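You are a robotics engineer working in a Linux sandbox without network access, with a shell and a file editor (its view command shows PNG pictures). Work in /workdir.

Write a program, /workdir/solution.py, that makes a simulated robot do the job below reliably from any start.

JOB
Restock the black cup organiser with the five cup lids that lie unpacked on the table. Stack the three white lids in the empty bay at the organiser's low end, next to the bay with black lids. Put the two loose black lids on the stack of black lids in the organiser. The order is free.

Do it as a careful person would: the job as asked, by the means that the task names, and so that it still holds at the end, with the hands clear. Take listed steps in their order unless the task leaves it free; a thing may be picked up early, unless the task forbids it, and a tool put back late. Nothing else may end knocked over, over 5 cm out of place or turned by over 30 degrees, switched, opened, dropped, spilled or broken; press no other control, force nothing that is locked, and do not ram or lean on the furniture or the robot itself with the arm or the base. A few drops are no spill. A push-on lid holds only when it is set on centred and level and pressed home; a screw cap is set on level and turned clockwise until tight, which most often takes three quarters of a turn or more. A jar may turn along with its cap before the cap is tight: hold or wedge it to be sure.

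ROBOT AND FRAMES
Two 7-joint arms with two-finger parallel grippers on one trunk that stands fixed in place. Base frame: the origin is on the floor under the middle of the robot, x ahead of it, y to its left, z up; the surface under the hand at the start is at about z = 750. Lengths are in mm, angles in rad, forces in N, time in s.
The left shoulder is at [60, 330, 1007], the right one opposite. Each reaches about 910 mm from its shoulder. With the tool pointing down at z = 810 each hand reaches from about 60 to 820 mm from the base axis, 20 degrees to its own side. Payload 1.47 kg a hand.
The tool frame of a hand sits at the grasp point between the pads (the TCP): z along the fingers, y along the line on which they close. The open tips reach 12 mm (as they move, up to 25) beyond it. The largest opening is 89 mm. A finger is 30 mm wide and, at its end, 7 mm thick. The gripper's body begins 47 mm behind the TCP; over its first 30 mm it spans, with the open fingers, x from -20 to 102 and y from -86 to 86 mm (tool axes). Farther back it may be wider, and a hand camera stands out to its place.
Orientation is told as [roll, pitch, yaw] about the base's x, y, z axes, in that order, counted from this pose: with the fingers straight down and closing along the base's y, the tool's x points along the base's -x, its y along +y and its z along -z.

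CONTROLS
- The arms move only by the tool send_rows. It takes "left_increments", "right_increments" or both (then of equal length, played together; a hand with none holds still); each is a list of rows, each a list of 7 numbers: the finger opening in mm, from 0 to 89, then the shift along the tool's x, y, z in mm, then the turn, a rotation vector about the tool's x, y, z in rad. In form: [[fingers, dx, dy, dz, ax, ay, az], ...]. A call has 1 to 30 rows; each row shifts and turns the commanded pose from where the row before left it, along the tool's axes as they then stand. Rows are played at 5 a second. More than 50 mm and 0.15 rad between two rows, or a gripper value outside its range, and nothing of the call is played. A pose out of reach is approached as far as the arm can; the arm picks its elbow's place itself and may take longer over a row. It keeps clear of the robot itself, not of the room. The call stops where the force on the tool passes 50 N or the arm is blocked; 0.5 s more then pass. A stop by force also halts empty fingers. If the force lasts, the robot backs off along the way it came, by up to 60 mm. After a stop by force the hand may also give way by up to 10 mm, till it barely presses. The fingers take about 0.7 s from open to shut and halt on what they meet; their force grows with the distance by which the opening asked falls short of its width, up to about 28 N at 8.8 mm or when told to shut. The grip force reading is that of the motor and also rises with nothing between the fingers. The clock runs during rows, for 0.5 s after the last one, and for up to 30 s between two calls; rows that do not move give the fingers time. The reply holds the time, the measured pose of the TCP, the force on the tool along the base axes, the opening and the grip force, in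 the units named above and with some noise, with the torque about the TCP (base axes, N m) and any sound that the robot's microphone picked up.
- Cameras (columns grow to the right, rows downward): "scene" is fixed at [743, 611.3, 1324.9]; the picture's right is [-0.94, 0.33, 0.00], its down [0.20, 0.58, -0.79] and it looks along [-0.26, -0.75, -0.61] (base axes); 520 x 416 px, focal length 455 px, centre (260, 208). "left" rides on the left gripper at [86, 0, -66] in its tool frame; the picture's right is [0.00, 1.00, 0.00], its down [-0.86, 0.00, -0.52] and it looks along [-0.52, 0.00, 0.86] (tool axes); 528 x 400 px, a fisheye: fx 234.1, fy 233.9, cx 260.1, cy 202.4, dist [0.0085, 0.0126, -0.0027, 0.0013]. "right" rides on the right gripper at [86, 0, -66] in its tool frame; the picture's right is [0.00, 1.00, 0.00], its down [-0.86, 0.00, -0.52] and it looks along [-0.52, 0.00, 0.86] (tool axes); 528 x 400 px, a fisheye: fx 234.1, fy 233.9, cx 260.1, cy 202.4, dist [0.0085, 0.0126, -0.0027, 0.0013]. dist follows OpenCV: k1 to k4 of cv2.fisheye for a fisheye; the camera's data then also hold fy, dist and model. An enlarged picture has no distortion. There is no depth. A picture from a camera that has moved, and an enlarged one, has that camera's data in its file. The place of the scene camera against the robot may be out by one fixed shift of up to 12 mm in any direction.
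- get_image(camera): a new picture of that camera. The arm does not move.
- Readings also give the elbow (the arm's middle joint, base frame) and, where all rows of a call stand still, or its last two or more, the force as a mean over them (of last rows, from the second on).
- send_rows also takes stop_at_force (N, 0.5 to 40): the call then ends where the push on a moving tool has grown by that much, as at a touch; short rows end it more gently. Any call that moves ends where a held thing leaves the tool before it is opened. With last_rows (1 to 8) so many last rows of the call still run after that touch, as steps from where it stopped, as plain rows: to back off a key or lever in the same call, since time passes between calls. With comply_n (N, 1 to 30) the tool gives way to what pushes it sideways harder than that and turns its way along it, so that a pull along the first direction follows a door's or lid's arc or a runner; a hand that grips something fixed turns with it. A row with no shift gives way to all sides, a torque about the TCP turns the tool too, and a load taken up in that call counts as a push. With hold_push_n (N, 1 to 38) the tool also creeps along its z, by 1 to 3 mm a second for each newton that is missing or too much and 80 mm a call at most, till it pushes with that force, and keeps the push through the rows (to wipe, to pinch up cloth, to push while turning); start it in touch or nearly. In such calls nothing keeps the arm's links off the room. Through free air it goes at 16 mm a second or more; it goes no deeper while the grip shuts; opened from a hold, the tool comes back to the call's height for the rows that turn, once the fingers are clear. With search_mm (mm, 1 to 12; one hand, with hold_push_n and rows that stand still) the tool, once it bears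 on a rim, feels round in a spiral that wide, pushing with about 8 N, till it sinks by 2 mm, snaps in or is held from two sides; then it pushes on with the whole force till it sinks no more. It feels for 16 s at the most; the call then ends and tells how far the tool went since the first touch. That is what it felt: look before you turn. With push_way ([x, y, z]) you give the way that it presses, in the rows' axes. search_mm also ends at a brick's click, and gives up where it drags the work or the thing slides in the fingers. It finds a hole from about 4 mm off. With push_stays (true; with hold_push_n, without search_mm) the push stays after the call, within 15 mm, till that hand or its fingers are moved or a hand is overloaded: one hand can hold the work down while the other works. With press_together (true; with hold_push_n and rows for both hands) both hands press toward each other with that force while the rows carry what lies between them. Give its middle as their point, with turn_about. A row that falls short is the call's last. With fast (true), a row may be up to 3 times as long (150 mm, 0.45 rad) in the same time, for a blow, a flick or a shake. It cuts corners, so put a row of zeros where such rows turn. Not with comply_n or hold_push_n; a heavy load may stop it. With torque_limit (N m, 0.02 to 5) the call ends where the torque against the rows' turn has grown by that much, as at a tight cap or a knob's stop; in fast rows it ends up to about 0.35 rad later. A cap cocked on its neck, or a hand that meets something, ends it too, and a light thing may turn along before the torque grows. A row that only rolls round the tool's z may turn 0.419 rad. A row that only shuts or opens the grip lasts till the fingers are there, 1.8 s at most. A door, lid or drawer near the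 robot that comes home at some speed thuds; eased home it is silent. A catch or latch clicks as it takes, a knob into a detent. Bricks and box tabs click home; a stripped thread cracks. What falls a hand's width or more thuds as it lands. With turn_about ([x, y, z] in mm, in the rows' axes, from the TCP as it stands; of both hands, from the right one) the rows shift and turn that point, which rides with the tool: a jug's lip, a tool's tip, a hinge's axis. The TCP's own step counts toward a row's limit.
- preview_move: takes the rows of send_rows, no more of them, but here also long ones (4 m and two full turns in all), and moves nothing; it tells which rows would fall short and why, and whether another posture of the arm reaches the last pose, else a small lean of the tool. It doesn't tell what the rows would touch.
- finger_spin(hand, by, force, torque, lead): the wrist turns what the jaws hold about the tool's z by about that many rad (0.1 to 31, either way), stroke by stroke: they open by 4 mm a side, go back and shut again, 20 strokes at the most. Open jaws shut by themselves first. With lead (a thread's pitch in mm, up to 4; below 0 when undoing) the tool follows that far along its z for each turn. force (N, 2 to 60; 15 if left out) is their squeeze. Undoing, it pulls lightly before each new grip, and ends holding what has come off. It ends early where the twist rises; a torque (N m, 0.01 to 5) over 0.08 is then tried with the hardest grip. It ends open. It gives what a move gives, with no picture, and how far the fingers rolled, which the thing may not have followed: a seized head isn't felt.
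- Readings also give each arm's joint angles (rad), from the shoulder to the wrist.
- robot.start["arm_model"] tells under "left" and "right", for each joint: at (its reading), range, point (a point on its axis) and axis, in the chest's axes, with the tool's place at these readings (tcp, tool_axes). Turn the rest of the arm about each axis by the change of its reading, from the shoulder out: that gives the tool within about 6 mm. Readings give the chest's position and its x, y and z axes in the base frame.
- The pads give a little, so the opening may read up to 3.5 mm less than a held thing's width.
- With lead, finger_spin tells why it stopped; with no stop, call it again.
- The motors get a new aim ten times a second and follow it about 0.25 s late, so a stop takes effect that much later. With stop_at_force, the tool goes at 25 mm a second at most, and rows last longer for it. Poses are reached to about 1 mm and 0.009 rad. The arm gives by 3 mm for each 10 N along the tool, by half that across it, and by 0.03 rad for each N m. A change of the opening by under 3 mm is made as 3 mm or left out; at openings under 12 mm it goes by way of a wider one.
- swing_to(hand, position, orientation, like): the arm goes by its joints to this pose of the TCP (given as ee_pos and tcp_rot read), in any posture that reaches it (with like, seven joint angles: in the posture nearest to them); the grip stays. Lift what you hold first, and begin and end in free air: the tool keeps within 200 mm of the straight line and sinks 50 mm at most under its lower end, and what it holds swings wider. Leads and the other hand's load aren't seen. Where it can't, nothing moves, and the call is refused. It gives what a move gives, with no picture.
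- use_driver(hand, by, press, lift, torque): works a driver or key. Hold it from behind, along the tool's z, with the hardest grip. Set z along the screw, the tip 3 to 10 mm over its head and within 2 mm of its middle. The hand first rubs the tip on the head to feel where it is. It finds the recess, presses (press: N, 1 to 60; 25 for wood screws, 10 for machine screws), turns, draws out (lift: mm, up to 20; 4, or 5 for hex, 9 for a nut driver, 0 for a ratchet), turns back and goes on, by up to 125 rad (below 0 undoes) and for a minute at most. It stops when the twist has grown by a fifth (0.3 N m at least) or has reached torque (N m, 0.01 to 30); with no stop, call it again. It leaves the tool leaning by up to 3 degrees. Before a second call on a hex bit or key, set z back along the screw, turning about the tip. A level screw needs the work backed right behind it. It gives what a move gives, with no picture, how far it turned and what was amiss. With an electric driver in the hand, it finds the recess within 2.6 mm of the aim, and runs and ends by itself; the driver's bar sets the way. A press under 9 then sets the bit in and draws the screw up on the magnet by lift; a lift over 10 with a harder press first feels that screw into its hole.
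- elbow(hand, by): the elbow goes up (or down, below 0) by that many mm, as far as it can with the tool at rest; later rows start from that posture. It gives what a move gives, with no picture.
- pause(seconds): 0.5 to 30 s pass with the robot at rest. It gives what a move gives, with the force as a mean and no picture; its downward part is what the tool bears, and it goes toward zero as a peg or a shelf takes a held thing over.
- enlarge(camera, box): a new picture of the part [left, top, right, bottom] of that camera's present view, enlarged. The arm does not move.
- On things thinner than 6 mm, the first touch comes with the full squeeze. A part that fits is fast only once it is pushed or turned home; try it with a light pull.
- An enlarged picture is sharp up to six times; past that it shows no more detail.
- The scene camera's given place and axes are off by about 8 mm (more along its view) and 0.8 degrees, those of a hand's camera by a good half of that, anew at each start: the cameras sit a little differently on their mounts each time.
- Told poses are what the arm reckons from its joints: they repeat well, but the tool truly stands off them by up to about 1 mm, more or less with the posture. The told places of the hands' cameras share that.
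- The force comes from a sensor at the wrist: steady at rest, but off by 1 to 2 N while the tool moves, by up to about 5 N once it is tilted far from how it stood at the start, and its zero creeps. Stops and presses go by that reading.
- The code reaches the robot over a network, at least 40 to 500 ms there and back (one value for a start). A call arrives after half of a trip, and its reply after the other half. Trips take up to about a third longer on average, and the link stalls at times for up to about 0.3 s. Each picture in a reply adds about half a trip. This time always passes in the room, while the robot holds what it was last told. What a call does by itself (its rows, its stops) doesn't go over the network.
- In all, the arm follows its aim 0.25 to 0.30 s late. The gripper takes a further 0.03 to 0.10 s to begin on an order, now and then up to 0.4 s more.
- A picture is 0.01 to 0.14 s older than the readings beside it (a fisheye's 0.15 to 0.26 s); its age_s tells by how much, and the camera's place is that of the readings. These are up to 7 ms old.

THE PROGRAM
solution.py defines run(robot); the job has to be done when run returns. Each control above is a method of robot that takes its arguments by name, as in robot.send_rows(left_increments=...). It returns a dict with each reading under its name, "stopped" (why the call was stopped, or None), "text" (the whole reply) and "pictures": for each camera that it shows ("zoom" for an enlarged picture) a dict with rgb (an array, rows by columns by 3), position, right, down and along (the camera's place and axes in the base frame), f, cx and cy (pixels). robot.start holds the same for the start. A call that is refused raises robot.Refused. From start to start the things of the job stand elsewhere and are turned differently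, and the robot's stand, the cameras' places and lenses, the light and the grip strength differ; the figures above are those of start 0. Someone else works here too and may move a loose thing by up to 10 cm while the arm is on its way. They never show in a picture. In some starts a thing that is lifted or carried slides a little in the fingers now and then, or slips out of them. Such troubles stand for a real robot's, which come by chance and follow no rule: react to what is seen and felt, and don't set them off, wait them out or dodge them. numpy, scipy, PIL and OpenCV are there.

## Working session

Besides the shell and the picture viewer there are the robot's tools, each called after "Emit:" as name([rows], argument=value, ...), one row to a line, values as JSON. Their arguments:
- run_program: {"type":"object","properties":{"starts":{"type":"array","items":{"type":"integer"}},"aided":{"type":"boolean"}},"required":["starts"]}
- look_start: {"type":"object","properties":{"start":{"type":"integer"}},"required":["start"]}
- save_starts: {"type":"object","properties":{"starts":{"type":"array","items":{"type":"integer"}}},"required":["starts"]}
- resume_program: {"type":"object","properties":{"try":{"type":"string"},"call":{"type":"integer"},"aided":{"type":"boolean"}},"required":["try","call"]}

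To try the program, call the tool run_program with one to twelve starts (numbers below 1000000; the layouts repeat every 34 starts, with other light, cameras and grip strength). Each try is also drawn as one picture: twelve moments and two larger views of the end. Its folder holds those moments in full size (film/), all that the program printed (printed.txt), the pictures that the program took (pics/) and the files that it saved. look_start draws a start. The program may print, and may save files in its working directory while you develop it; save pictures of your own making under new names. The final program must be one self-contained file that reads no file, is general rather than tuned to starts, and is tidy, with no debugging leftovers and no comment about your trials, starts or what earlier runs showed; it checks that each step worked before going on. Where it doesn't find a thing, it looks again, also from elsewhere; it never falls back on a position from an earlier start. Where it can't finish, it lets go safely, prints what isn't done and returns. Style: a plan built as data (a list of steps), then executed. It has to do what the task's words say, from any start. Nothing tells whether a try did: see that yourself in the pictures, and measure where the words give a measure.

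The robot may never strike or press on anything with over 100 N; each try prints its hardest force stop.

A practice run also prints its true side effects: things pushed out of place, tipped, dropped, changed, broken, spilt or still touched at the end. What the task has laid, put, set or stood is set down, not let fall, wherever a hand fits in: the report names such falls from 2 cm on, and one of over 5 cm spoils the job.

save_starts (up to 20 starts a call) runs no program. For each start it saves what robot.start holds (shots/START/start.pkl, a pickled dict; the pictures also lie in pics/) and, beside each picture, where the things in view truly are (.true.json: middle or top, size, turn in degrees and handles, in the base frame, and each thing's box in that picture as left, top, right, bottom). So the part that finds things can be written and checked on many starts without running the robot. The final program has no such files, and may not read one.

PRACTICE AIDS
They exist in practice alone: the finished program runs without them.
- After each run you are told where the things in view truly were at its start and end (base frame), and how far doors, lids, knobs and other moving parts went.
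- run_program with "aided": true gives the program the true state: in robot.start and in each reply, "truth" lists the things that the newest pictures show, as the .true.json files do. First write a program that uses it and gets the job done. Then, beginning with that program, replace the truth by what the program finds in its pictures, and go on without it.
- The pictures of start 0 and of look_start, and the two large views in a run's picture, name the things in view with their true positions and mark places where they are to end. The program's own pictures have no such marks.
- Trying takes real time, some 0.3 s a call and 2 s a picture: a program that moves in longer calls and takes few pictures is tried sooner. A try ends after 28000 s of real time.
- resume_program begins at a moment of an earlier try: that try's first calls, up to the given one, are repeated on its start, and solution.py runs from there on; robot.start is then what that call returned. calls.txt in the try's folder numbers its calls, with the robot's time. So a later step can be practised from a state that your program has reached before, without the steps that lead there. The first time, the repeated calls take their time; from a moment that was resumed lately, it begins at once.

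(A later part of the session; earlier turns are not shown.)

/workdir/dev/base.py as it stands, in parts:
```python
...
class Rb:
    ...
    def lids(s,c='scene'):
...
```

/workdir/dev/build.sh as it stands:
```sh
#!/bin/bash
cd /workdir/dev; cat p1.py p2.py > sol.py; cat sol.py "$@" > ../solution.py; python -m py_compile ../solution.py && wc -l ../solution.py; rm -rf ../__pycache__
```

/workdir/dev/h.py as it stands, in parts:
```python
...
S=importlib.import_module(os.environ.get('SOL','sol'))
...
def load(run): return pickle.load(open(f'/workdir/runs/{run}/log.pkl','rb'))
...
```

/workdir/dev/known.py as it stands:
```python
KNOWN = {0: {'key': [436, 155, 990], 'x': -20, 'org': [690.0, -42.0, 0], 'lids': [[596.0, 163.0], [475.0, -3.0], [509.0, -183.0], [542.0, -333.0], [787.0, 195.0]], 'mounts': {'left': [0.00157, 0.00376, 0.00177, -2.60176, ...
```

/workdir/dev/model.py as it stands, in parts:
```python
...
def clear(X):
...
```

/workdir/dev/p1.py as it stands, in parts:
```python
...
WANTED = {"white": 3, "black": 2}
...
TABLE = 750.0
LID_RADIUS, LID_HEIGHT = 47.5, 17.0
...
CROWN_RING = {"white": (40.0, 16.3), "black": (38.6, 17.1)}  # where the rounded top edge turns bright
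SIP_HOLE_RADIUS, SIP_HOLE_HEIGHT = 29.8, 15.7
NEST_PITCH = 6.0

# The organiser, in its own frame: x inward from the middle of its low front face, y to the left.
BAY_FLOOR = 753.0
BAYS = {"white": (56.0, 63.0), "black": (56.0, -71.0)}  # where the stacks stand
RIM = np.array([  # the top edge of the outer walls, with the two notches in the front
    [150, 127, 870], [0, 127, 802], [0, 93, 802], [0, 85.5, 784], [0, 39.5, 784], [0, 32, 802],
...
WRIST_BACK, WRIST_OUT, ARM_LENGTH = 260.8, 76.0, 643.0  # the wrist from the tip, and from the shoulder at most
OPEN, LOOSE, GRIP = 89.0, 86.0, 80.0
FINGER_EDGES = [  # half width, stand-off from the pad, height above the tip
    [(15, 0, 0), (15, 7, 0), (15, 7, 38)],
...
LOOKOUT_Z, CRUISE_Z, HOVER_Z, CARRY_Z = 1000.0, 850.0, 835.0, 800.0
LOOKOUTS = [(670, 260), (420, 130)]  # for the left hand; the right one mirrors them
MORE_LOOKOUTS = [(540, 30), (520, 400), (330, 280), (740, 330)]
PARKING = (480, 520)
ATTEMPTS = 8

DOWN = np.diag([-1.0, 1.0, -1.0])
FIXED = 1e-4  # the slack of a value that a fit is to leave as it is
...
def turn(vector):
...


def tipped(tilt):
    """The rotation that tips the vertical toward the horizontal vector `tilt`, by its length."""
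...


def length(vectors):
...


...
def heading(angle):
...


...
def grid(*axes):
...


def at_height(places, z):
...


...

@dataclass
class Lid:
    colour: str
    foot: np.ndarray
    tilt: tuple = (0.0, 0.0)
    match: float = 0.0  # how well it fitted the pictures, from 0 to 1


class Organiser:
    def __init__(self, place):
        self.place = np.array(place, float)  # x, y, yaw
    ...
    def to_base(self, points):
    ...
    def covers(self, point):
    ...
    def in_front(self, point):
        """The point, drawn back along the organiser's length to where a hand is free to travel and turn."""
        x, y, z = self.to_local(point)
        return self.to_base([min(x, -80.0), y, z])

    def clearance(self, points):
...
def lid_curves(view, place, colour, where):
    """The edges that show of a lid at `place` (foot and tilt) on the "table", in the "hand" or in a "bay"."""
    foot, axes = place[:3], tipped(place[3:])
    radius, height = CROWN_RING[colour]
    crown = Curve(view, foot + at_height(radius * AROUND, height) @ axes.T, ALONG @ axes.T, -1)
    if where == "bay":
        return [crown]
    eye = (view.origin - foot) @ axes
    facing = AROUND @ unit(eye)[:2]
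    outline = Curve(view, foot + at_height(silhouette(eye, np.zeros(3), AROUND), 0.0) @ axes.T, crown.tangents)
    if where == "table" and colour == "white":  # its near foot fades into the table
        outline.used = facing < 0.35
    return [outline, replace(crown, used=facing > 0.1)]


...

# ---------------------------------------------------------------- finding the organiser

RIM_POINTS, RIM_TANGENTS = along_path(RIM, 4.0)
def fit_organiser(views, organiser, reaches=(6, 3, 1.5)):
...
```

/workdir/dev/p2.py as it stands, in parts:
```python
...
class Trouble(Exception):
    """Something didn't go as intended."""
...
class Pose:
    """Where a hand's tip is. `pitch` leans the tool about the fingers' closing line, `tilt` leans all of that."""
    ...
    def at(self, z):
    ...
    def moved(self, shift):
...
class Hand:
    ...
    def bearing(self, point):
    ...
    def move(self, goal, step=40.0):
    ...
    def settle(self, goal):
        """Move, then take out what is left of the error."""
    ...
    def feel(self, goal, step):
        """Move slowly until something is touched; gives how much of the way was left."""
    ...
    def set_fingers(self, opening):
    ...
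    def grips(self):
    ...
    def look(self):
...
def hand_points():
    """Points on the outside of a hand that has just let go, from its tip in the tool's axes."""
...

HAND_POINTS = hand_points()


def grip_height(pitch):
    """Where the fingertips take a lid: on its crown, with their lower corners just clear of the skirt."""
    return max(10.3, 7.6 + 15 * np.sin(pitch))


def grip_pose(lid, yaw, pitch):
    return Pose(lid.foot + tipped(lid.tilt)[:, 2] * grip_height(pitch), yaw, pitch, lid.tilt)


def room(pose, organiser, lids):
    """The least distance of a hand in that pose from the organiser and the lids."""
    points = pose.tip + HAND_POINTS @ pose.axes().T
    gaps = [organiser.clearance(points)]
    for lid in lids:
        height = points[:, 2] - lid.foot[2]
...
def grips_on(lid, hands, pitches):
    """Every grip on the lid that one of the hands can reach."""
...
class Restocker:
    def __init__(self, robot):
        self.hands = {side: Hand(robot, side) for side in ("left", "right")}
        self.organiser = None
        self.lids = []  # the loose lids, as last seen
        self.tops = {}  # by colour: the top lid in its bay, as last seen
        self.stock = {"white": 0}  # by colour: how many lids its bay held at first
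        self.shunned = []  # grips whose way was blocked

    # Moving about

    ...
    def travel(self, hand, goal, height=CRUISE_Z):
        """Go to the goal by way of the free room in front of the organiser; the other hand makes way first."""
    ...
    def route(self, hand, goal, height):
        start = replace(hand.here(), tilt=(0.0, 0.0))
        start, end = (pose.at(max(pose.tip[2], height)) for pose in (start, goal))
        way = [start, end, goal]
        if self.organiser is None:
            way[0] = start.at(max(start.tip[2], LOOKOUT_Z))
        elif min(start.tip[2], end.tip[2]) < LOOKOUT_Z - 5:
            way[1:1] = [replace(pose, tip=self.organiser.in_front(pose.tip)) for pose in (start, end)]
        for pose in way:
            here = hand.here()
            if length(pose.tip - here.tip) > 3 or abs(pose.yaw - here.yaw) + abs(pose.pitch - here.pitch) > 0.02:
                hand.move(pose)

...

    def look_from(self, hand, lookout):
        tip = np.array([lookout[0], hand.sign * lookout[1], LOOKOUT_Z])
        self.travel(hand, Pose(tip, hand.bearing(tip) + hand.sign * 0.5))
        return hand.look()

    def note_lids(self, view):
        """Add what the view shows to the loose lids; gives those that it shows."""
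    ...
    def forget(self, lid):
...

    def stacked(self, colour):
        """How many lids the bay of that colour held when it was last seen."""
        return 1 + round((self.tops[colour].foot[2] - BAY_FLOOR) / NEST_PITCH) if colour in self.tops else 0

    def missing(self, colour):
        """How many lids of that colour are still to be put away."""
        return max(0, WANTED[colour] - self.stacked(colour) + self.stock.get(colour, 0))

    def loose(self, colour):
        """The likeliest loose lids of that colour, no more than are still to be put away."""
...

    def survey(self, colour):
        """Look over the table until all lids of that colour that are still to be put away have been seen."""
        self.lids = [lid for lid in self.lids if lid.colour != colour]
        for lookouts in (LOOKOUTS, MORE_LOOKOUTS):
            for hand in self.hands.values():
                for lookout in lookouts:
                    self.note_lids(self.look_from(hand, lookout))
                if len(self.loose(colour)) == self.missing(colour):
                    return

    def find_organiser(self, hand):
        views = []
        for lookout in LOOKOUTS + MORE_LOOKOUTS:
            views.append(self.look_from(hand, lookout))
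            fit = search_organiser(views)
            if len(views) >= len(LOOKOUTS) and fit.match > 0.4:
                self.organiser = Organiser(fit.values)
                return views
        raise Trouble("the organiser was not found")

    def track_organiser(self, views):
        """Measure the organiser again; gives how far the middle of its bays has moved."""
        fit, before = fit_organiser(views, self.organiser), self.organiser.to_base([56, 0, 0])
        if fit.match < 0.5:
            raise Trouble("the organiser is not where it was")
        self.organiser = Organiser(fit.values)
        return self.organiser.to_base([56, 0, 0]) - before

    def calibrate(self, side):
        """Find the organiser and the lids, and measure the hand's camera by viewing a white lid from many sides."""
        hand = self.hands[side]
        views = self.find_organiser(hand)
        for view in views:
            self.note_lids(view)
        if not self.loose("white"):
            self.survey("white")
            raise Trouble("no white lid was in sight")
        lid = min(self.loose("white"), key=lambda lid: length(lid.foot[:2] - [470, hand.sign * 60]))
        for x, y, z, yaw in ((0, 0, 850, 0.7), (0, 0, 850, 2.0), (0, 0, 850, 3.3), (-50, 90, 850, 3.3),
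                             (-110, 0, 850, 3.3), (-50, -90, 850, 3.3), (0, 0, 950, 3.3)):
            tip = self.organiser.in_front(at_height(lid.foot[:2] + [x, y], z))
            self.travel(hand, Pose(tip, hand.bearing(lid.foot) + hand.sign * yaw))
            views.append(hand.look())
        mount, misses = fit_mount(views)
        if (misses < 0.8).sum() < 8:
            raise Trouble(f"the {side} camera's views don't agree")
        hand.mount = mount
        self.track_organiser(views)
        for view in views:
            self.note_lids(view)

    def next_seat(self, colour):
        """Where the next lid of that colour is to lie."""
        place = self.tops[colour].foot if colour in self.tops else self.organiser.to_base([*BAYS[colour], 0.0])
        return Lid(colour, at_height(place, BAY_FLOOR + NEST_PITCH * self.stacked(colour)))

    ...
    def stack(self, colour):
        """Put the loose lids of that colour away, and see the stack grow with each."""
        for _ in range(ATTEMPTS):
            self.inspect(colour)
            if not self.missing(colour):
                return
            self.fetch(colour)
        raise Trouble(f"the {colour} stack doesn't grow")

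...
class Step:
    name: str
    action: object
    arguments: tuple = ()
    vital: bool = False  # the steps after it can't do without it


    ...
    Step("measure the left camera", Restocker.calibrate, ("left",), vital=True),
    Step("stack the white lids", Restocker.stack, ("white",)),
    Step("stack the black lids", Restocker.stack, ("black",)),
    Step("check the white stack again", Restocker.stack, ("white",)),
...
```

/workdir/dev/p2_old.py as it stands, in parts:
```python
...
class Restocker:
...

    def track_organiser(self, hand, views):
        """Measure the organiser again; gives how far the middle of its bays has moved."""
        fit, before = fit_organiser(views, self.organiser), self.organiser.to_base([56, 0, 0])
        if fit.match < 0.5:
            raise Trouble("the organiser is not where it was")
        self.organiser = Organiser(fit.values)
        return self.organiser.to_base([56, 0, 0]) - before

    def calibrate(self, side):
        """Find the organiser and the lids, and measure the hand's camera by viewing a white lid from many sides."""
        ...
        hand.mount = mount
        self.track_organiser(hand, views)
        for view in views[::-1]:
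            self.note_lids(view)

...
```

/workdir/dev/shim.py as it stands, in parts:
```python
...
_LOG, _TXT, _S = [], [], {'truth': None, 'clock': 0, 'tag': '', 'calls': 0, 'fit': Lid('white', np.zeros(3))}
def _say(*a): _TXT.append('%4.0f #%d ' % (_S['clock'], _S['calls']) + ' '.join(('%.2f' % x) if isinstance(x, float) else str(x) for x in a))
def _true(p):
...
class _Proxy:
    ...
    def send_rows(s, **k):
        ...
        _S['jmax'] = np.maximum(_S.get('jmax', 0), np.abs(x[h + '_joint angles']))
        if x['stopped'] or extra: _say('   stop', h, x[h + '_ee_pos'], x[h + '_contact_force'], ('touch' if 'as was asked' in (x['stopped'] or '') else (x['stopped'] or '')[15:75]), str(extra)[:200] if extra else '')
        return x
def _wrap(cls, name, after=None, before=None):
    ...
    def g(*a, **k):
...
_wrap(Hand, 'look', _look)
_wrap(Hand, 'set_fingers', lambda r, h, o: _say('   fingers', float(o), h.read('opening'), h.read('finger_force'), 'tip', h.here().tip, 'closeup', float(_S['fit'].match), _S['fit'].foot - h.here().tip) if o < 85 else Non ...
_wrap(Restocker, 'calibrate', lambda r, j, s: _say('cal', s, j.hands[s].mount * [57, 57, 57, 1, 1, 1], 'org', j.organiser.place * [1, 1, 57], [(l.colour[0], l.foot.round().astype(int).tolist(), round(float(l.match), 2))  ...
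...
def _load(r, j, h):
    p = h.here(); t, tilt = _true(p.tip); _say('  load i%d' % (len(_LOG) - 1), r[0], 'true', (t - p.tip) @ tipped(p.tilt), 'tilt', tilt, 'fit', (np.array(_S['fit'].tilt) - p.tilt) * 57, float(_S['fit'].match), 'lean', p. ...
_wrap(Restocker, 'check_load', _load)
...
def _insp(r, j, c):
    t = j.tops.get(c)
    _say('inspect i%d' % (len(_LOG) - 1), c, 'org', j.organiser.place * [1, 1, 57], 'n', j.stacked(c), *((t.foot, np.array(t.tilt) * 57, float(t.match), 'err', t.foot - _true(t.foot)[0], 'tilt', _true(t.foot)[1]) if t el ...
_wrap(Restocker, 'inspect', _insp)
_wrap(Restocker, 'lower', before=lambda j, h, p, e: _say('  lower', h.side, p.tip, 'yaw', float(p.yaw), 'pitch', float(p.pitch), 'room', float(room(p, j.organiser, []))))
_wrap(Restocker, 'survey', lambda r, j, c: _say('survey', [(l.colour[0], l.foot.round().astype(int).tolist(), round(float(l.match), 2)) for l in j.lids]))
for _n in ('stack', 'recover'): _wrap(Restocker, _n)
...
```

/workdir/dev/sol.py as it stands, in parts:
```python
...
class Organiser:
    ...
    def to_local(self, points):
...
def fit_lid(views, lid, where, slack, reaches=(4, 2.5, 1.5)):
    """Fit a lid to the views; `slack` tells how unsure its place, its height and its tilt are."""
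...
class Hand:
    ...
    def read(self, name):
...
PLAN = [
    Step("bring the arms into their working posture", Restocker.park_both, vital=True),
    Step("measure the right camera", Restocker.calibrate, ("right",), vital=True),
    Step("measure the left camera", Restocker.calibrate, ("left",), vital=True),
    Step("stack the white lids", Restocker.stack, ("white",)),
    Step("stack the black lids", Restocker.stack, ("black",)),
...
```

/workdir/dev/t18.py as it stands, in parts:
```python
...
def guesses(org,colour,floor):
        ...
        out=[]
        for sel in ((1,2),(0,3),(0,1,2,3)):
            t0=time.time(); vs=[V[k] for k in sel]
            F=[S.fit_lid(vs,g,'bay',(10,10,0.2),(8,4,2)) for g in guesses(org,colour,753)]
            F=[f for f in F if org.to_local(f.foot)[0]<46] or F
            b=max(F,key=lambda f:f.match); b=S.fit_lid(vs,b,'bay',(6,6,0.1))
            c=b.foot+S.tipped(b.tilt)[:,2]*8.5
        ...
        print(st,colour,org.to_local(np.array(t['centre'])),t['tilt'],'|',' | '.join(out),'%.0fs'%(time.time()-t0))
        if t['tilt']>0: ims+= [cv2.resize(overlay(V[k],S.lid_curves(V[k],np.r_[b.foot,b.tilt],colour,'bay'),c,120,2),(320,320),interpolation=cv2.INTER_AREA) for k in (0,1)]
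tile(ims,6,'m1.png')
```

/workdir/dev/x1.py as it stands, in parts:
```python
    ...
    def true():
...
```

View /workdir/dev/m1.png

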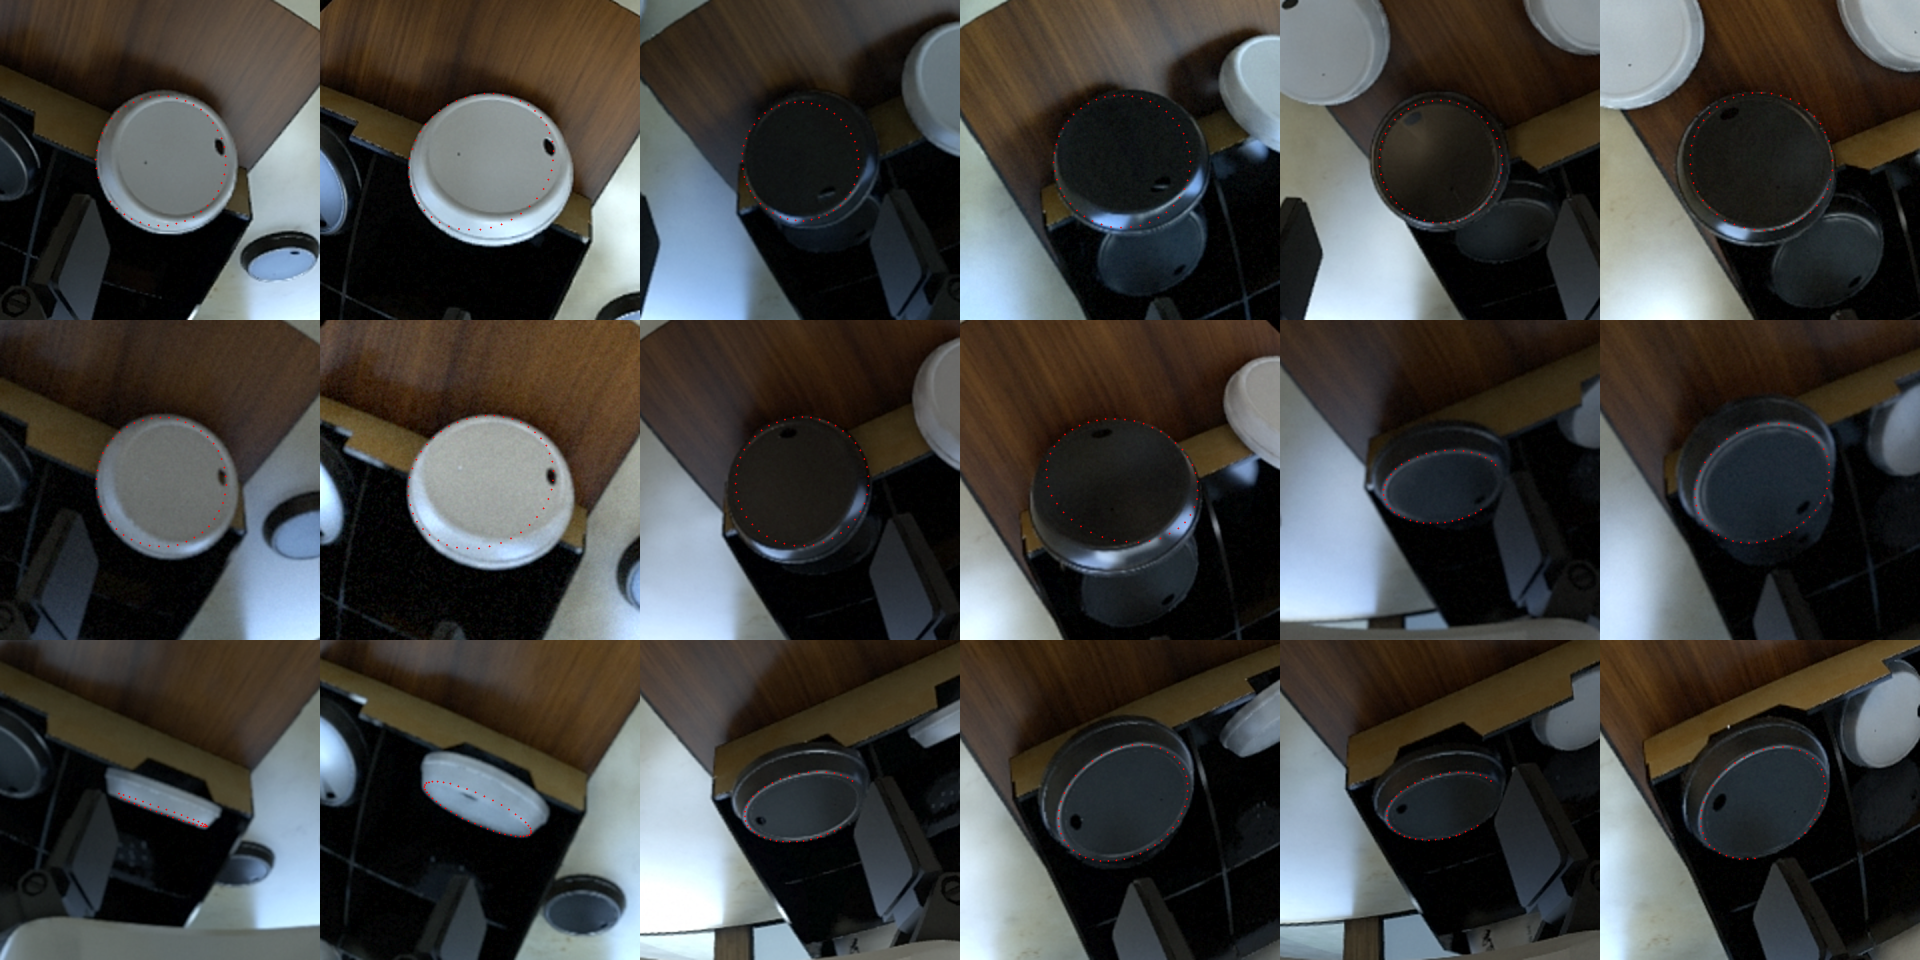

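```bash
cd /workdir/dev; python - <<'E'
s=open('t18.py').read()
s=s.replace("F=[S.fit_lid(vs,g,'bay',(10,10,0.2),(8,4,2)) for g in guesses(org,colour,753)]","W=lambda g:'hand' if org.to_local(g.foot)[0]<0 else 'bay'\n            F=[S.fit_lid(vs,S.fit_lid(vs,g,W(g),(10,10,0.2),(8,4,2)),W(g),(6,6,0.1)) for g in guesses(org,colour,753)]")
s=s.replace("; b=S.fit_lid(vs,b,'bay',(6,6,0.1))","").replace("colour,'bay'),c,120","colour,W(b)),c,120").replace("((1,2),(0,3),(0,1,2,3))","((1,2),(0,1,2),(0,1,2,3))")
open('t18.py','w').write(s)
E
python t18.py
```

```text
0 white [-17.  57. 793.] 55 | [-0.7  0.4  0.5] 54 m0.75 | [-0.7  0.4  0.3] 54 m0.77 | [-1.2  0.   0.4] 55 m0.72 7s
0 black [-18. -63. 793.] 55 | [ 2.5  0.2 -1.4] 48 m0.48 | [ 2.2  0.4 -0.3] 48 m0.50 | [-0.3  0.2  0.1] 56 m0.49 7s
2 white [-76.  51. 758.] 0 | [89.8 11.8 32.2] 45 m0.25 | [ 12.6 -10.1  26.7] 24 m0.24 | [ 13.2 -10.9  24. ] 22 m0.25 7s
2 black [-25. -87. 786.] 39 | [ 1.2 -0.5  0.7] 34 m0.61 | [ 0.9 -0.4  1.2] 35 m0.65 | [ 1.  -0.4  1. ] 35 m0.61 7s
4 white [-14.  64. 796.] 61 | [-0.2 -1.7  0.3] 58 m0.67 | [-0.3 -1.9  0.5] 58 m0.69 | [-0.3 -1.7  0.3] 59 m0.67 7s
4 black [-14. -69. 796.] 62 | [ 0.  -0.7 -2.3] 62 m0.52 | [ 3.1 -0.9 -0.7] 51 m0.45 | [-0.1 -0.  -0.2] 62 m0.51 7s
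5 white [ 59.  72. 761.] 0 | [-50.4  10.4  45.7]  8 m0.35 | [-26.5 -12.6  25.4]  7 m0.42 | [-13.4  -7.2   8.4] 24 m0.27 7s
5 black [ 11. -71. 811.] 4 | [-0.3 -0.1  0.5]  2 m0.75 | [ 0.3 -0.6 -0.5]  2 m0.73 | [ 1.4 -1.5 -1.9]  2 m0.71 7s
8 white [ 35.  63. 789.] 39 | [-1.5 -0.4  0.7] 37 m0.86 | [-0.9 -0.1 -0.1] 37 m0.77 | [ 1.1  0.4 -2.2] 37 m0.74 8s
8 black [ 25. -71. 810.] 3 | [-1.9 -0.   2.2]  2 m0.78 | [-1.7 -0.   1.7]  2 m0.72 | [ 1.3 -1.  -1.5]  2 m0.70 7s
23 white [ 61.  59. 761.] 0 | [-21.9   3.4  18.1]  4 m0.42 | [-58.1 -23.7  58. ] 13 m0.38 | [-12.5  -2.8   2. ] 24 m0.30 7s
23 black [ 38. -72. 810.] 2 | [-2.4 -0.4  1. ]  1 m0.73 | [-1.6 -0.4  0.2]  1 m0.72 | [ 1.5 -1.  -2.5]  2 m0.67 7s
```

```bash
cd /workdir/dev; python - <<'E'
s=open('p1.py').read()
def rep(a,b):
    global s
    assert s.count(a)==1,(s.count(a),a); s=s.replace(a,b)
rep("SIP_HOLE_RADIUS, SIP_HOLE_HEIGHT = 29.8, 15.7\n","LID_FACE = 15.7  # the sunken top, with the sip hole\nSIP_HOLE_RADIUS = 29.8\n")
s=s.replace("SIP_HOLE_HEIGHT","LID_FACE")
rep("BAY_FLOOR = 753.0\n","BAY_FLOOR, WALL_TOP = 753.0, 802.0\n")
rep('''RIM = np.array([''','''NOTCHES = {"white": (0.0, 62.5, 784.0), "black": (0.0, -62.5, 784.0)}  # the bottoms of the cuts in the front wall
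RIM = np.array([''')
rep("OPEN, LOOSE, GRIP = 89.0, 86.0, 80.0\n","SHUT_REACH = 11.0  # how far shut fingers reach beyond the tip\nFINGER_HALF_WIDTH = 15.0\nOPEN, LOOSE, GRIP, SHUT = 89.0, 86.0, 80.0, 0.0\n")
rep("ATTEMPTS = 8\n","")
rep('''    match: float = 0.0  # how well it fitted the pictures, from 0 to 1
''','''    match: float = 0.0  # how well it fitted the pictures, from 0 to 1

    def up(self):
        return tipped(self.tilt)[:, 2]
''')
rep('''        """The point, drawn back along the organiser's length to where a hand is free to travel and turn."""
        x, y, z = self.to_local(point)
        return self.to_base([min(x, -80.0), y, z])
''','''        """The point, drawn back to where a hand is free to travel and turn."""
        x, y, z = self.to_local(point)
        return self.to_base([x, y, z] if x < -80 else [-80.0, np.clip(y, -190, 190), z])
''')
rep('''"""The edges that show of a lid at `place` (foot and tilt) on the "table", in the "hand" or in a "bay"."""''','''"""The edges that show of a lid at `place` (foot and tilt) on the "table", in the "air" or in a "bay"."""''')
rep('''# ---------------------------------------------------------------- finding the organiser
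''','''def top_in_bay(views, organiser, colour):
    """The best fit of a lid that lies about level in the bay of that colour."""
    guesses = [Lid(colour, organiser.to_base([BAYS[colour][0], BAYS[colour][1] + y, z]))
               for y in (-22, -11, 0, 10) for z in np.arange(BAY_FLOOR, WALL_TOP, 12)]
    return best_fit(views, [(lid, "bay") for lid in guesses], lambda lid: organiser.to_local(lid.foot)[0] > 46)


def lid_on_wall(views, organiser, colour):
    """The best fit of a lid that lies on the front wall of that bay, or leans on it from either side."""
    poses = [(x, WALL_TOP, 0.0) for x in (5, 17, 29, 41)]
    for side in (-1, 1):
        for tilt in np.arange(0.5, 1.25, 0.14):
            x = (WALL_TOP - TABLE) / np.tan(tilt) - LID_RADIUS * np.cos(tilt)
            poses.append((side * x, TABLE + LID_RADIUS * np.sin(tilt), side * tilt))
    guesses = [(Lid(colour, organiser.to_base([x, BAYS[colour][1] + y, z]), tilt * organiser.axes[:2, 0]),
                "air" if tilt < 0 else "bay") for x, z, tilt in poses for y in range(-24, 25, 12)]
    return best_fit(views, guesses, lambda lid: organiser.to_local(lid.foot)[0] < 46 and lid.foot[2] > TABLE + 12)


def best_fit(views, guesses, allowed):
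    fits = [fit_lid(views, fit_lid(views, lid, where, (8, 10, 0.15), (8, 4, 2)), where, (6, 8, 0.1))
            for lid, where in guesses]
    return max(filter(allowed, fits), key=lambda lid: lid.match, default=guesses[0][0])


# ---------------------------------------------------------------- finding the organiser
''')
open('p1.py','w').write(s)

s=open('p2.py').read()
rep('''    return max(10.3, 7.6 + 15 * np.sin(pitch))


def grip_pose(lid, yaw, pitch):
    return Pose(lid.foot + tipped(lid.tilt)[:, 2] * grip_height(pitch), yaw, pitch, lid.tilt)


def room(pose, organiser, lids):
    """The least distance of a hand in that pose from the organiser and the lids."""
    points = pose.tip + HAND_POINTS @ pose.axes().T
    gaps = [organiser.clearance(points)]
''','''    return max(10.3, 7.6 + FINGER_HALF_WIDTH * np.sin(pitch))


def grip_pose(lid, yaw, pitch):
    return Pose(lid.foot + lid.up() * grip_height(pitch), yaw, pitch, lid.tilt)


def room(pose, organiser, lids):
    """The least distance of a hand in that pose from the organiser and the lids; none if it meets the table."""
    points = pose.tip + HAND_POINTS @ pose.axes().T
    gaps = [organiser.clearance(points) if points[:, 2].min() > TABLE + 5 else 0.0]
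''')
rep('''        self.stock = {"white": 0}  # by colour: how many lids its bay held at first
''','''        self.stock = {"white": 0}  # by colour: how many lids its bay held at first
        self.counts = {"white": 0}  # by colour: how many it held when it was last found in order
        self.checked = set()  # the colours whose stacks were found in order since a lid was last lifted
''')
rep('''    def stacked(self, colour):
        """How many lids the bay of that colour held when it was last seen."""
        return 1 + round((self.tops[colour].foot[2] - BAY_FLOOR) / NEST_PITCH) if colour in self.tops else 0

''','')
rep("max(0, WANTED[colour] - self.stacked(colour) + self.stock.get(colour, 0))","max(0, WANTED[colour] + self.stock.get(colour, 0) - self.counts.get(colour, 0))")
rep('''    def survey(self, colour):
        """Look over the table until all lids of that colour that are still to be put away have been seen."""
        self.lids = [lid for lid in self.lids if lid.colour != colour]
        for lookouts in (LOOKOUTS, MORE_LOOKOUTS):
            for hand in self.hands.values():
                for lookout in lookouts:
                    self.note_lids(self.look_from(hand, lookout))
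                if len(self.loose(colour)) == self.missing(colour):
                    return
''','''    def accounted(self, colour):
        return len(self.loose(colour)) == self.missing(colour)

    def survey(self, colour, lookouts):
        """Look over the table until all lids of that colour that are still to be put away are known; True if so."""
        for hand in sorted(self.hands.values(), key=lambda hand: abs(hand.here().tip[1])):
            for lookout in lookouts:
                if not self.accounted(colour):
                    self.note_lids(self.look_from(hand, lookout))
        return self.accounted(colour)
''')
rep('''                self.organiser = Organiser(fit.values)
                return views
''','''                self.organiser, self.tops, self.checked = Organiser(fit.values), {}, set()
                return views
''')
rep('''    def track_organiser(self, views):
        """Measure the organiser again; gives how far the middle of its bays has moved."""
        fit, before = fit_organiser(views, self.organiser), self.organiser.to_base([56, 0, 0])
        if fit.match < 0.5:
            raise Trouble("the organiser is not where it was")
        self.organiser = Organiser(fit.values)
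        return self.organiser.to_base([56, 0, 0]) - before
''','''    def track_organiser(self, hand, views):
        fit = fit_organiser(views, self.organiser)
        if fit.match < 0.5:
            self.find_organiser(hand)
            raise Trouble("the organiser was not where it had been")
        self.organiser = Organiser(fit.values)
''')
rep('''        if not self.loose("white"):
            self.survey("white")
            raise Trouble("no white lid was in sight")
''','''        if not self.loose("white") and not self.survey("white", LOOKOUTS + MORE_LOOKOUTS):
            raise Trouble("no white lid was in sight")
''')
rep("        self.track_organiser(views)\n        for view in views:","        self.track_organiser(hand, views)\n        for view in views:")
i=s.index("    def next_seat(self, colour):"); j=s.index("@dataclass\nclass Step:")
s=s[:i]+'''    # Working at a bay

    def next_seat(self, colour):
        """Where the next lid of that colour is to lie; the brim stands in for a stack not yet counted."""
        place = self.tops[colour].foot if colour in self.tops else self.organiser.to_base([*BAYS[colour], 0.0])
        z = BAY_FLOOR + NEST_PITCH * self.counts[colour] if colour in self.counts else NOTCHES[colour][2]
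        return Lid(colour, at_height(place, z))

    def placing_grip(self, colour):
        """The hand and pose that leave most room for the fingers in the bay, with little lean."""
        options = [(hand, pose) for hand, pose in grips_on(self.next_seat(colour), self.hands.values(), PITCHES)
                   if np.cos(pose.yaw - self.organiser.place[2]) > 0.35]
        if not options:
            raise Trouble(f"the {colour} lids' bay is out of reach")
        return max(options, key=lambda grip: min(room(grip[1], self.organiser, []), 8.0) - 4 * grip[1].pitch)

    def view_bay(self, hand, pose, colour, places):
        """Pictures of a bay from places of the tip, given from the front wall's middle in the organiser's axes."""
        poses = [replace(pose, tip=self.organiser.to_base([x, BAYS[colour][1] + y, z])) for x, y, z in places]
        self.travel(hand, poses[0])
        views = []
        for pose in poses:
            hand.opening = LOOSE
            hand.move(pose)
            views.append(hand.look())
        self.track_organiser(hand, views)
        return views

    def touch(self, hand, pose, lid, shift=None):
        """Put the shut fingers on a lid in a bay, and slide it if asked; gives the height of its foot."""
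        above = LID_FACE + SHUT_REACH * np.cos(pose.pitch) + FINGER_HALF_WIDTH * np.sin(pose.pitch)
        pose = replace(pose, tip=lid.foot + [0, 0, above])
        hand.opening = SHUT
        hand.move(pose.at(CRUISE_Z + 10))
        hand.move(pose.moved([0, 0, 12]), 20.0)
        hand.feel(pose.moved([0, 0, -10]), 1.5)
        pose = pose.at(hand.here().tip[2])
        if shift is not None:
            hand.move(pose.moved([0, 0, -0.8]))
            hand.move(pose.moved([*shift, -0.8]), 3.0)
        hand.move(hand.here().at(CRUISE_Z), 20.0)
        return pose.tip[2] - above

    def inspect(self, colour):
        """Find the top lid in a bay by sight and count the stack by touch; True if it is in order."""
        hand, pose = self.placing_grip(colour)
        aside = 60 * heading(pose.yaw - self.organiser.place[2])
        views = self.view_bay(hand, pose, colour, [(56, 0, max(835, pose.tip[2] + 60)), (56 + aside[0], aside[1], 895)])
        top = top_in_bay(views, self.organiser, colour)
        if top.match < 0.35 or length(top.tilt) > 0.2:
            return self.counts.get(colour) == 0
        layers = 1 + (self.touch(hand, pose, top) - BAY_FLOOR) / NEST_PITCH
        count = round(layers)
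        if colour in self.counts and (abs(layers - count) > 0.35 or count > self.counts[colour] + 1):
            return False
        top = Lid(colour, at_height(top.foot, BAY_FLOOR + NEST_PITCH * (count - 1)))
        self.tops[colour] = top = fit_lid(views, top, "bay", (6, FIXED, FIXED))
        self.counts[colour] = count
        self.stock.setdefault(colour, count)
        shift = (self.organiser.to_base([*BAYS[colour], 0.0]) - top.foot)[:2]
        if self.missing(colour) and length(shift) > 5 and room(self.placing_grip(colour)[1], self.organiser, []) < 2.5:
            self.touch(hand, pose, top, shift)
            raise Trouble(f"the {colour} stack had to be moved off the wall")
        return True

    def sweep_in(self, hand, colour):
        """Push a lid that rests on the front wall into the bay, with shut fingers through the notch."""
        end = Pose(self.organiser.to_base(np.add(NOTCHES[colour], [7 - FINGER_HALF_WIDTH, 0, SHUT_REACH + 6])),
                   self.organiser.place[2])
        start = end.moved(-55 * self.organiser.axes[:, 0])
        self.travel(hand, start.at(CRUISE_Z))
        hand.opening = SHUT
        hand.move(start, 15.0)
        hand.feel(end, 4.0)
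        hand.move(start)

    def rescue(self, colour, perched):
        """Put right a lid that has come to rest on the bay's front wall or, if `perched`, askew on the stack."""
        hand, pose = self.placing_grip(colour)
        views = self.view_bay(hand, pose, colour, [(-60, 0, 870), (-10, 60, 880), (-10, -60, 880), (56, 0, 870)])
        lid = lid_on_wall(views, self.organiser, colour)
        if lid.match < 0.4 and perched and colour in self.counts:
            lid = top_in_bay(views, self.organiser, colour)
        if lid.match < 0.4:
            return False
        self.checked.clear()
        grip, depth = self.picking_grip(lid, self.hands.values(), PITCHES), self.organiser.to_local(lid.foot)[0]
        if grip is not None:
            hand, pose = grip
            self.shunned.append(pose)
            self.travel(hand, pose.at(CRUISE_Z + 20).moved(at_height(40 * lid.up(), 0.0)))
            hand.opening = OPEN
            hand.move(pose.moved(40 * lid.up()), 20.0)
            self.grasp(hand, lid, pose, CRUISE_Z)
            self.set_aside(hand)
        elif depth > 46:
            self.touch(hand, pose, lid, (self.next_seat(colour).foot - lid.foot)[:2])
        elif depth > 0:
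            self.sweep_in(hand, colour)
        else:
            raise Trouble(f"no hand gets at the {colour} lid that leans on the organiser")
        return True

    # Handling a lid

    def picking_grip(self, lid, hands, pitches, liked_yaw=None):
        """The hand and pose that take the lid clear of all else, or None."""
        others = [other for other in self.lids if 50 < length((other.foot - lid.foot)[:2]) < 200]

        def merit(grip):
            hand, pose = grip
            turning = pose.yaw - (hand.bearing(lid.foot) + hand.sign if liked_yaw is None else liked_yaw)
            lean = np.arccos(min(1.0, -pose.axes()[2, 2]))
            return min(room(pose, self.organiser, others), 15.0) - 25 * max(pose.pitch, lean) - abs(turning)

        options = [(hand, pose) for hand, pose in grips_on(lid, hands, pitches)
                   if not any(length(pose.tip - bad.tip) < 8 and abs(np.sin(pose.yaw - bad.yaw)) < 0.5
                              for bad in self.shunned) and room(pose, self.organiser, others) > 2.5]
        return max(options, key=merit, default=None)

    def centre_over(self, hand, lid, pose):
        """Hover over the lid and measure it again; gives it and the grip on it."""
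        self.travel(hand, pose.at(HOVER_Z))
        view = hand.look()
        self.forget(lid)
        seen = [other for other in self.note_lids(view) if other.colour == lid.colour]
        found = min(seen, key=lambda other: length(other.foot - lid.foot), default=None)
        if found is None or length((found.foot - lid.foot)[:2]) > 15:
            raise Trouble(f"the {lid.colour} lid is not where it was")
        found = fit_lid([view], replace(found, foot=at_height(found.foot, TABLE)), "table", (10, FIXED, FIXED))
        return found, grip_pose(found, pose.yaw, pose.pitch)

    def pick(self, hand, lid, pose):
        """Take a lid from the table, after a last look from close by."""
        hand.opening = OPEN
        lid, pose = self.centre_over(hand, lid, pose)
        hand.move(pose.moved([0, 0, 15]), 25.0)
        close_up = fit_lid([hand.look()], lid, "table", (10, 3, 0.05))
        if close_up.match < 0.3 or length((close_up.foot - lid.foot)[:2]) > 5:
            raise Trouble(f"the {lid.colour} lid has moved")
        self.grasp(hand, lid, pose, CARRY_Z)

    def grasp(self, hand, lid, pose, height):
        """Put the open fingers round the lid's crown, close them gently and lift it to that height."""
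        hand.settle(pose.moved(15 * lid.up()))
        if hand.feel(pose, 2.5) > 2.5:
            self.shunned.append(pose)
            hand.move(pose.moved(30 * lid.up()), 15.0)
            raise Trouble("the fingers met something beside the lid")
        for squeeze in (0, 3):
            hand.set_fingers(GRIP - 0.9 * (grip_height(pose.pitch) - grip_height(0)) - squeeze)
            if hand.read("finger_force") > 3:
                self.forget(lid)
                self.checked.clear()
                hand.load = lid
                hand.move(pose.at(height), 15.0)
                return
        raise Trouble("the fingers closed on nothing")

    def check_load(self, hand):
        """See how the lid sits in the fingers; gives its foot from the tip."""
        view, pose = hand.look(), hand.here()
        axes, due = tipped(pose.tilt), np.array([0, 0, -grip_height(pose.pitch)])
        lid = fit_lid([view], Lid(hand.load.colour, pose.tip + axes @ due, pose.tilt), "air", (4, 2, 0.1))
        offset = (lid.foot - pose.tip) @ axes
        if not hand.grips() or lid.match < 0.3:
            raise Trouble("the lid is not in the fingers as it should be")
        if length((offset - due)[:2]) > 4 or length(lid.tilt - pose.tilt) > 0.08:
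            raise Trouble("the lid has shifted in the fingers")
        return (offset + due) / 2  # the picture and the grip's aim are about equally good

    def lower(self, hand, pose, early):
        """Lower the lid until it rests, which it may do at most `early` above the pose, and let go."""
        if hand.feel(pose.moved([0, 0, 13]), 4.0) < 2.5:
            hand.settle(pose.moved([0, 0, 13]))
            hand.feel(pose.moved([0, 0, -5]), 1.5)
        if hand.here().tip[2] > pose.tip[2] + early:
            raise Trouble("the lid met something on its way down")
        hand.set_fingers(LOOSE)
        hand.load = None
        hand.move(pose.moved([0, 0, 40]), 12.0)

    def set_aside(self, hand):
        """Set the held lid down on a free spot in front of the organiser, where either hand gets at it."""
        spots = self.organiser.to_base(at_height(grid(np.arange(-120, -330, -20), np.arange(-120, 121, 20)), TABLE))
        liked = np.array([500, 0, TABLE])
        spot = max(spots.reshape(-1, 3), key=lambda spot: min([130, *(length(spot - lid.foot) for lid in self.lids)])
                   - 0.05 * length(spot - liked))
        lid = Lid(hand.load.colour, spot, match=1.0)
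        yaws = hand.yaws(spot)
        pose = grip_pose(lid, np.clip(hand.here().yaw, yaws.min(), yaws.max()), hand.pitch)
        self.travel(hand, pose.at(CARRY_Z), CARRY_Z)
        self.lower(hand, pose, 25.0)
        self.lids.append(lid)
        return lid

    def stow(self, hand, pose):
        """Carry the held lid over the front wall into its bay and set it down there."""
        seat = self.next_seat(hand.load.colour).foot
        z = max(WALL_TOP, seat[2] - NEST_PITCH + LID_HEIGHT) + 10 + grip_height(pose.pitch)
        self.travel(hand, replace(pose, tip=self.organiser.in_front(at_height(seat, z))), CARRY_Z)
        pose = replace(pose, tip=seat - self.check_load(hand))
        hand.move(pose.at(z), 48.0)
        self.lower(hand, pose, 8.0)

    def fetch(self, colour):
        """Put one loose lid on its stack; if the hand that works there can't take it, by way of a free spot."""
        if not self.loose(colour):
            raise Trouble(f"no loose {colour} lid was found")
        hand, placing = self.placing_grip(colour)
        lid = min(self.loose(colour), key=lambda lid: length(lid.foot - self.organiser.in_front(placing.tip)))
        lid = Lid(colour, at_height(lid.foot, TABLE))
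        grip = self.picking_grip(lid, [hand], [placing.pitch], placing.yaw)
        if grip is None:
            grip = self.picking_grip(lid, self.hands.values(), np.arange(0, 0.56, 0.05))
            if grip is None:
                self.shunned.clear()
                raise Trouble(f"no hand gets at the {colour} lid at {lid.foot[:2].round()}")
            self.pick(grip[0], lid, grip[1])
            lid = self.set_aside(grip[0])
            grip = self.picking_grip(lid, [hand], [placing.pitch], placing.yaw)
            if grip is None:
                raise Trouble(f"there is no room to take the {colour} lid")
        self.pick(hand, lid, grip[1])
        self.stow(hand, placing)

    def stack(self, colour):
        """Put the loose lids of that colour away, and see the stack grow with each."""
        for _ in range(2 * WANTED[colour] + 2):
            if colour not in self.checked and not self.inspect(colour):
                if not self.rescue(colour, perched=True):
                    raise Trouble(f"the {colour} stack is not in order")
                continue
            self.checked.add(colour)
            if not self.missing(colour):
                return
            if self.survey(colour, LOOKOUTS) or not self.rescue(colour, perched=False):
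                self.survey(colour, MORE_LOOKOUTS)
                self.fetch(colour)
        raise Trouble(f"the {colour} stack doesn't grow")

    def recover(self):
        """Get the hands empty after trouble."""
        for hand in self.hands.values():
            if hand.load is not None and hand.grips():
                if self.organiser.covers(hand.here().tip):
                    hand.move(hand.here().at(CRUISE_Z), 12.0)
                self.set_aside(hand)
            hand.load = None
            if SHUT < hand.opening < LOOSE:
                hand.set_fingers(LOOSE)


'''+s[j:]
rep('''    vital: bool = False  # the steps after it can't do without it
''','''    attempts: int = 4
    vital: bool = False  # the steps after it can't do without it
''')
rep('''("white",)),
    Step("stack the black lids", Restocker.stack, ("black",)),''','''("white",), attempts=25),
    Step("stack the black lids", Restocker.stack, ("black",), attempts=25),''')
rep("for _ in range(ATTEMPTS):\n        try:","for _ in range(step.attempts):\n        try:")
rep("HAND_POINTS = hand_points()\n","HAND_POINTS = hand_points()\nPITCHES = np.arange(0, 0.36, 0.035)\n")
rep('''    def look_from(self, hand, lookout):
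        tip = np.array([lookout[0], hand.sign * lookout[1], LOOKOUT_Z])
''','''    def look_from(self, hand, lookout):
        tip = np.array([lookout[0], hand.sign * lookout[1], LOOKOUT_Z])
''')
rep('''        for pose in way:
            here = hand.here()
''','''        for pose in way:
            here = hand.here()
''')
open('p2.py','w').write(s)

s=open('shim.py').read()
rep("_say('  load i%d' % (len(_LOG) - 1), r[0],","_say('  load i%d' % (len(_LOG) - 1), (_S['fit'].foot - p.tip) @ tipped(p.tilt),")
rep("'n', j.stacked(c)","r, 'n', j.counts.get(c)")
rep("else ('empty', float(_S['fit'].match))","else ('empty',)")
rep("_wrap(Restocker, 'survey', lambda r, j, c: _say('survey', [(l.colour[0], l.foot.round().astype(int).tolist(), round(float(l.match), 2)) for l in j.lids]))",
"""def _sv0(j, c, lo): _S['n0'] = len(_LOG)
_wrap(Restocker, 'survey', lambda r, j, c, lo: _say('survey', r, len(_LOG) - _S['n0'], [(l.colour[0], l.foot.round().astype(int).tolist(), round(float(l.match), 2)) for l in j.lids]) if len(_LOG) > _S['n0'] else None, _sv0)
_wrap(Restocker, 'touch', lambda r, j, h, p, l, *a: _say('  touch %.1f' % r, 'seen %.1f' % l.foot[2], 'true', _true(l.foot)[0][2], 'tilt', np.array(l.tilt) * 57, float(l.match), 'pitch', float(p.pitch), *a))
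_wrap(Restocker, 'rescue', lambda r, j, c: _say('rescue', c, r))
_wrap(Restocker, 'sweep_in', lambda r, j, h, c: _say('  swept'))
_wrap(Restocker, 'grasp', before=lambda j, h, l, p, z: _say('  grasp stray', h.side, 'yaw', float(p.yaw), 'pitch', float(p.pitch), 'room', float(room(p, j.organiser, []))) if z > 820 else None)
_lid_on_wall = lid_on_wall
def lid_on_wall(v, o, c):
    l = _lid_on_wall(v, o, c); c = l.foot + 8.5 * l.up() - [0, 0, 8.5]; _say('  wall i%d' % (len(_LOG) - 1), o.to_local(l.foot), np.array(l.tilt) * 57, float(l.match), 'err', c - _true(c)[0], _true(c)[1]); return l""")
rep("'closeup', float(_S['fit'].match), _S['fit'].foot - h.here().tip) if o < 85 else None)","'closeup', float(_S['fit'].match), _S['fit'].foot - h.here().tip) if 0 < o < 85 else None)")
rep("if x['stopped'] or extra:","if (x['stopped'] and not (_S['tag'] == 'touch' and 'as was asked' in x['stopped'])) or extra:")
open('shim.py','w').write(s)
E
cat > x3.py <<'E'

_job = Restocker
def _staged(robot):
    import os
    st = int(STAGED.get(tuple(np.round(robot.start['clock'], 1).reshape(1)), -1))
E
rm x3.py; ./build.sh shim.py; for r in 017_start0 018_start2 018_start4 018_start5 018_start8 018_start23; do tail -1 ../runs/$r/calls.txt; done; python - <<'E'
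import json,glob
for f in glob.glob('/workdir/shots/2/**/*scene*.true.json',recursive=True):
    j=json.load(open(f)); T=j if isinstance(j,list) else j.get('things',[])
    print([t for t in T if 'tray' in t['name'] or 'bag' in t['name']])
E
```

```text
1102 ../solution.py
59 80.9 s send_rows
53 82.5 s send_rows
55 85.8 s send_rows
55 72.9 s send_rows
61 81.8 s send_rows
69 89.1 s send_rows
[{'name': 'plastic bag', 'centre': [430.0, 448.0, 765.0], 'corners': [[581.0, 402.0, 776.0], [555.0, 544.0, 772.0], [273.0, 490.0, 771.0], [300.0, 350.0, 773.0]], 'top_z': 785.0, 'box': [244, 122, 356, 151]}, {'name': 'wooden tray', 'centre': [428.0, 436.0, 758.0], 'size': [180.0, 280.0, 16.0], 'yaw': -90.0, 'tilt': 0, 'foot_top_z': [750.0, 766.0], 'box': [244, 122, 353, 161]}]
```

```bash
cd /workdir/dev; cat > x3.py <<'E'

def _prepare(job):
    robot = job.hands['left'].robot
    K = KNOWN[{80.9: 0, 82.5: 2, 85.8: 4, 72.9: 5, 81.8: 8, 89.1: 23}[min((80.9, 82.5, 85.8, 72.9, 81.8, 89.1), key=lambda t: abs(t - robot.start['clock']))]]
    job.organiser = Organiser(K['org'])
    for s, h in job.hands.items(): h.mount = np.array(K['mounts'][s])
    job.stock['black'] = job.counts['black'] = 6
def _fix(job, colour):
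    ok = job.inspect(colour)
    job.rescue(colour, perched=not ok)
    job.inspect(colour)
PLAN[:] = [Step('prep', _prepare), Step('w', _fix, ('white',), 2), Step('b', _fix, ('black',), 2)]
E
./build.sh shim.py known.py x3.py
```

```text
1116 ../solution.py
```

Emit:
resume_program(try="017_start0", call=59, aided=true)

```text
start 0: the program ran to its end; ended at 231 s after 114 calls; force stops 0; side effects: bag lid white tipped; bag lid black tipped; picture: runs/019_start0/film.png
truly, at the start (base frame, mm): cup lid middle [596.0, 163.0, 758.0], turned 48.0 degrees; front left organiser bay top [746.0, 13.0, 753.0], turned -90.0 degrees; cup lid middle [475.0, -3.0, 758.0], turned -137.0 degrees; cup lid middle [509.0, -183.0, 758.0], turned 70.0 degrees; cup lid middle [542.0, -333.0, 758.0], turned 96.0 degrees; cup lid middle [787.0, 195.0, 758.0], turned -80.0 degrees; cup lid middle [746.0, -113.0, 785.0], turned 30.0 degrees; cup lid middle [746.0, -113.0, 791.0], turned 120.0 degrees; plastic bag middle [530.0, 348.0, 765.0]; wooden tray middle [528.0, 336.0, 758.0], turned -90.0 degrees; paper cup middle [926.0, -113.0, 923.0], turned 112.0 degrees; paper cup middle [926.0, -113.0, 907.0], turned 157.0 degrees; paper cup middle [926.0, -113.0, 892.0], turned -158.0 degrees; cup organiser middle [835.0, -42.0, 818.0], turned -90.0 degrees; paper cup middle [926.0, -8.0, 907.0], turned 67.0 degrees; paper cup middle [926.0, -8.0, 892.0], turned 112.0 degrees
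truly, at the end (base frame, mm): cup lid middle [596.0, 163.0, 758.0], turned 48.0 degrees; cup lid middle [673.0, 15.0, 793.0], turned -130.0 degrees; cup lid middle [509.0, -183.0, 758.0], turned 70.0 degrees; cup lid middle [672.0, -105.0, 793.0], turned 97.0 degrees; front right organiser bay top [745.0, -113.0, 753.0], turned -90.0 degrees; cup lid middle [787.0, 195.0, 758.0], turned -80.0 degrees; cup lid middle [746.0, -113.0, 791.0], turned 120.0 degrees; plastic bag middle [530.0, 348.0, 765.0]; wooden tray middle [528.0, 336.0, 758.0], turned -90.0 degrees
w: the organiser was not where it had been
w: the organiser was not where it had been
b: the organiser was not found
b: the organiser was not found
Not done: w; b
```

```bash
cd /workdir; cut -c1-200 $(ls -d runs/* | tail -1)/log.txt
```

```text
  92 #7 inspect i1 white org [689.1 -41.9  -0. ] True n 0 empty
 114 #26 TROUBLE in rescue the organiser was not where it had been
 132 #41 TROUBLE in inspect the organiser was not where it had been
 151 #52   touch 783.4 seen 781.3 true 782.50 tilt [1.  4.5] 0.78 pitch 0.07
 151 #52 inspect i15 black org [690.4 -41.4  -0.2] True n 6 [ 746.8 -112.3  783. ] [0. 0.] 0.56 err [0.8 0.7 0.5] tilt 0
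 180 #77 TROUBLE in rescue the organiser was not found
 196 #88   touch 783.6 seen 781.4 true 782.50 tilt [1.1 3.8] 0.77 pitch 0.07
 196 #88 inspect i27 black org [690.4 -41.3  -0.1] True n 6 [ 746.6 -112.2  783. ] [0. 0.] 0.49 err [0.6 0.8 0.5] tilt 0
 228 #113 TROUBLE in rescue the organiser was not found
 231 #114 end; real 336.78 jmax [0.5 1.1 0.6 2.5 0.5 1.6 2.8]
```

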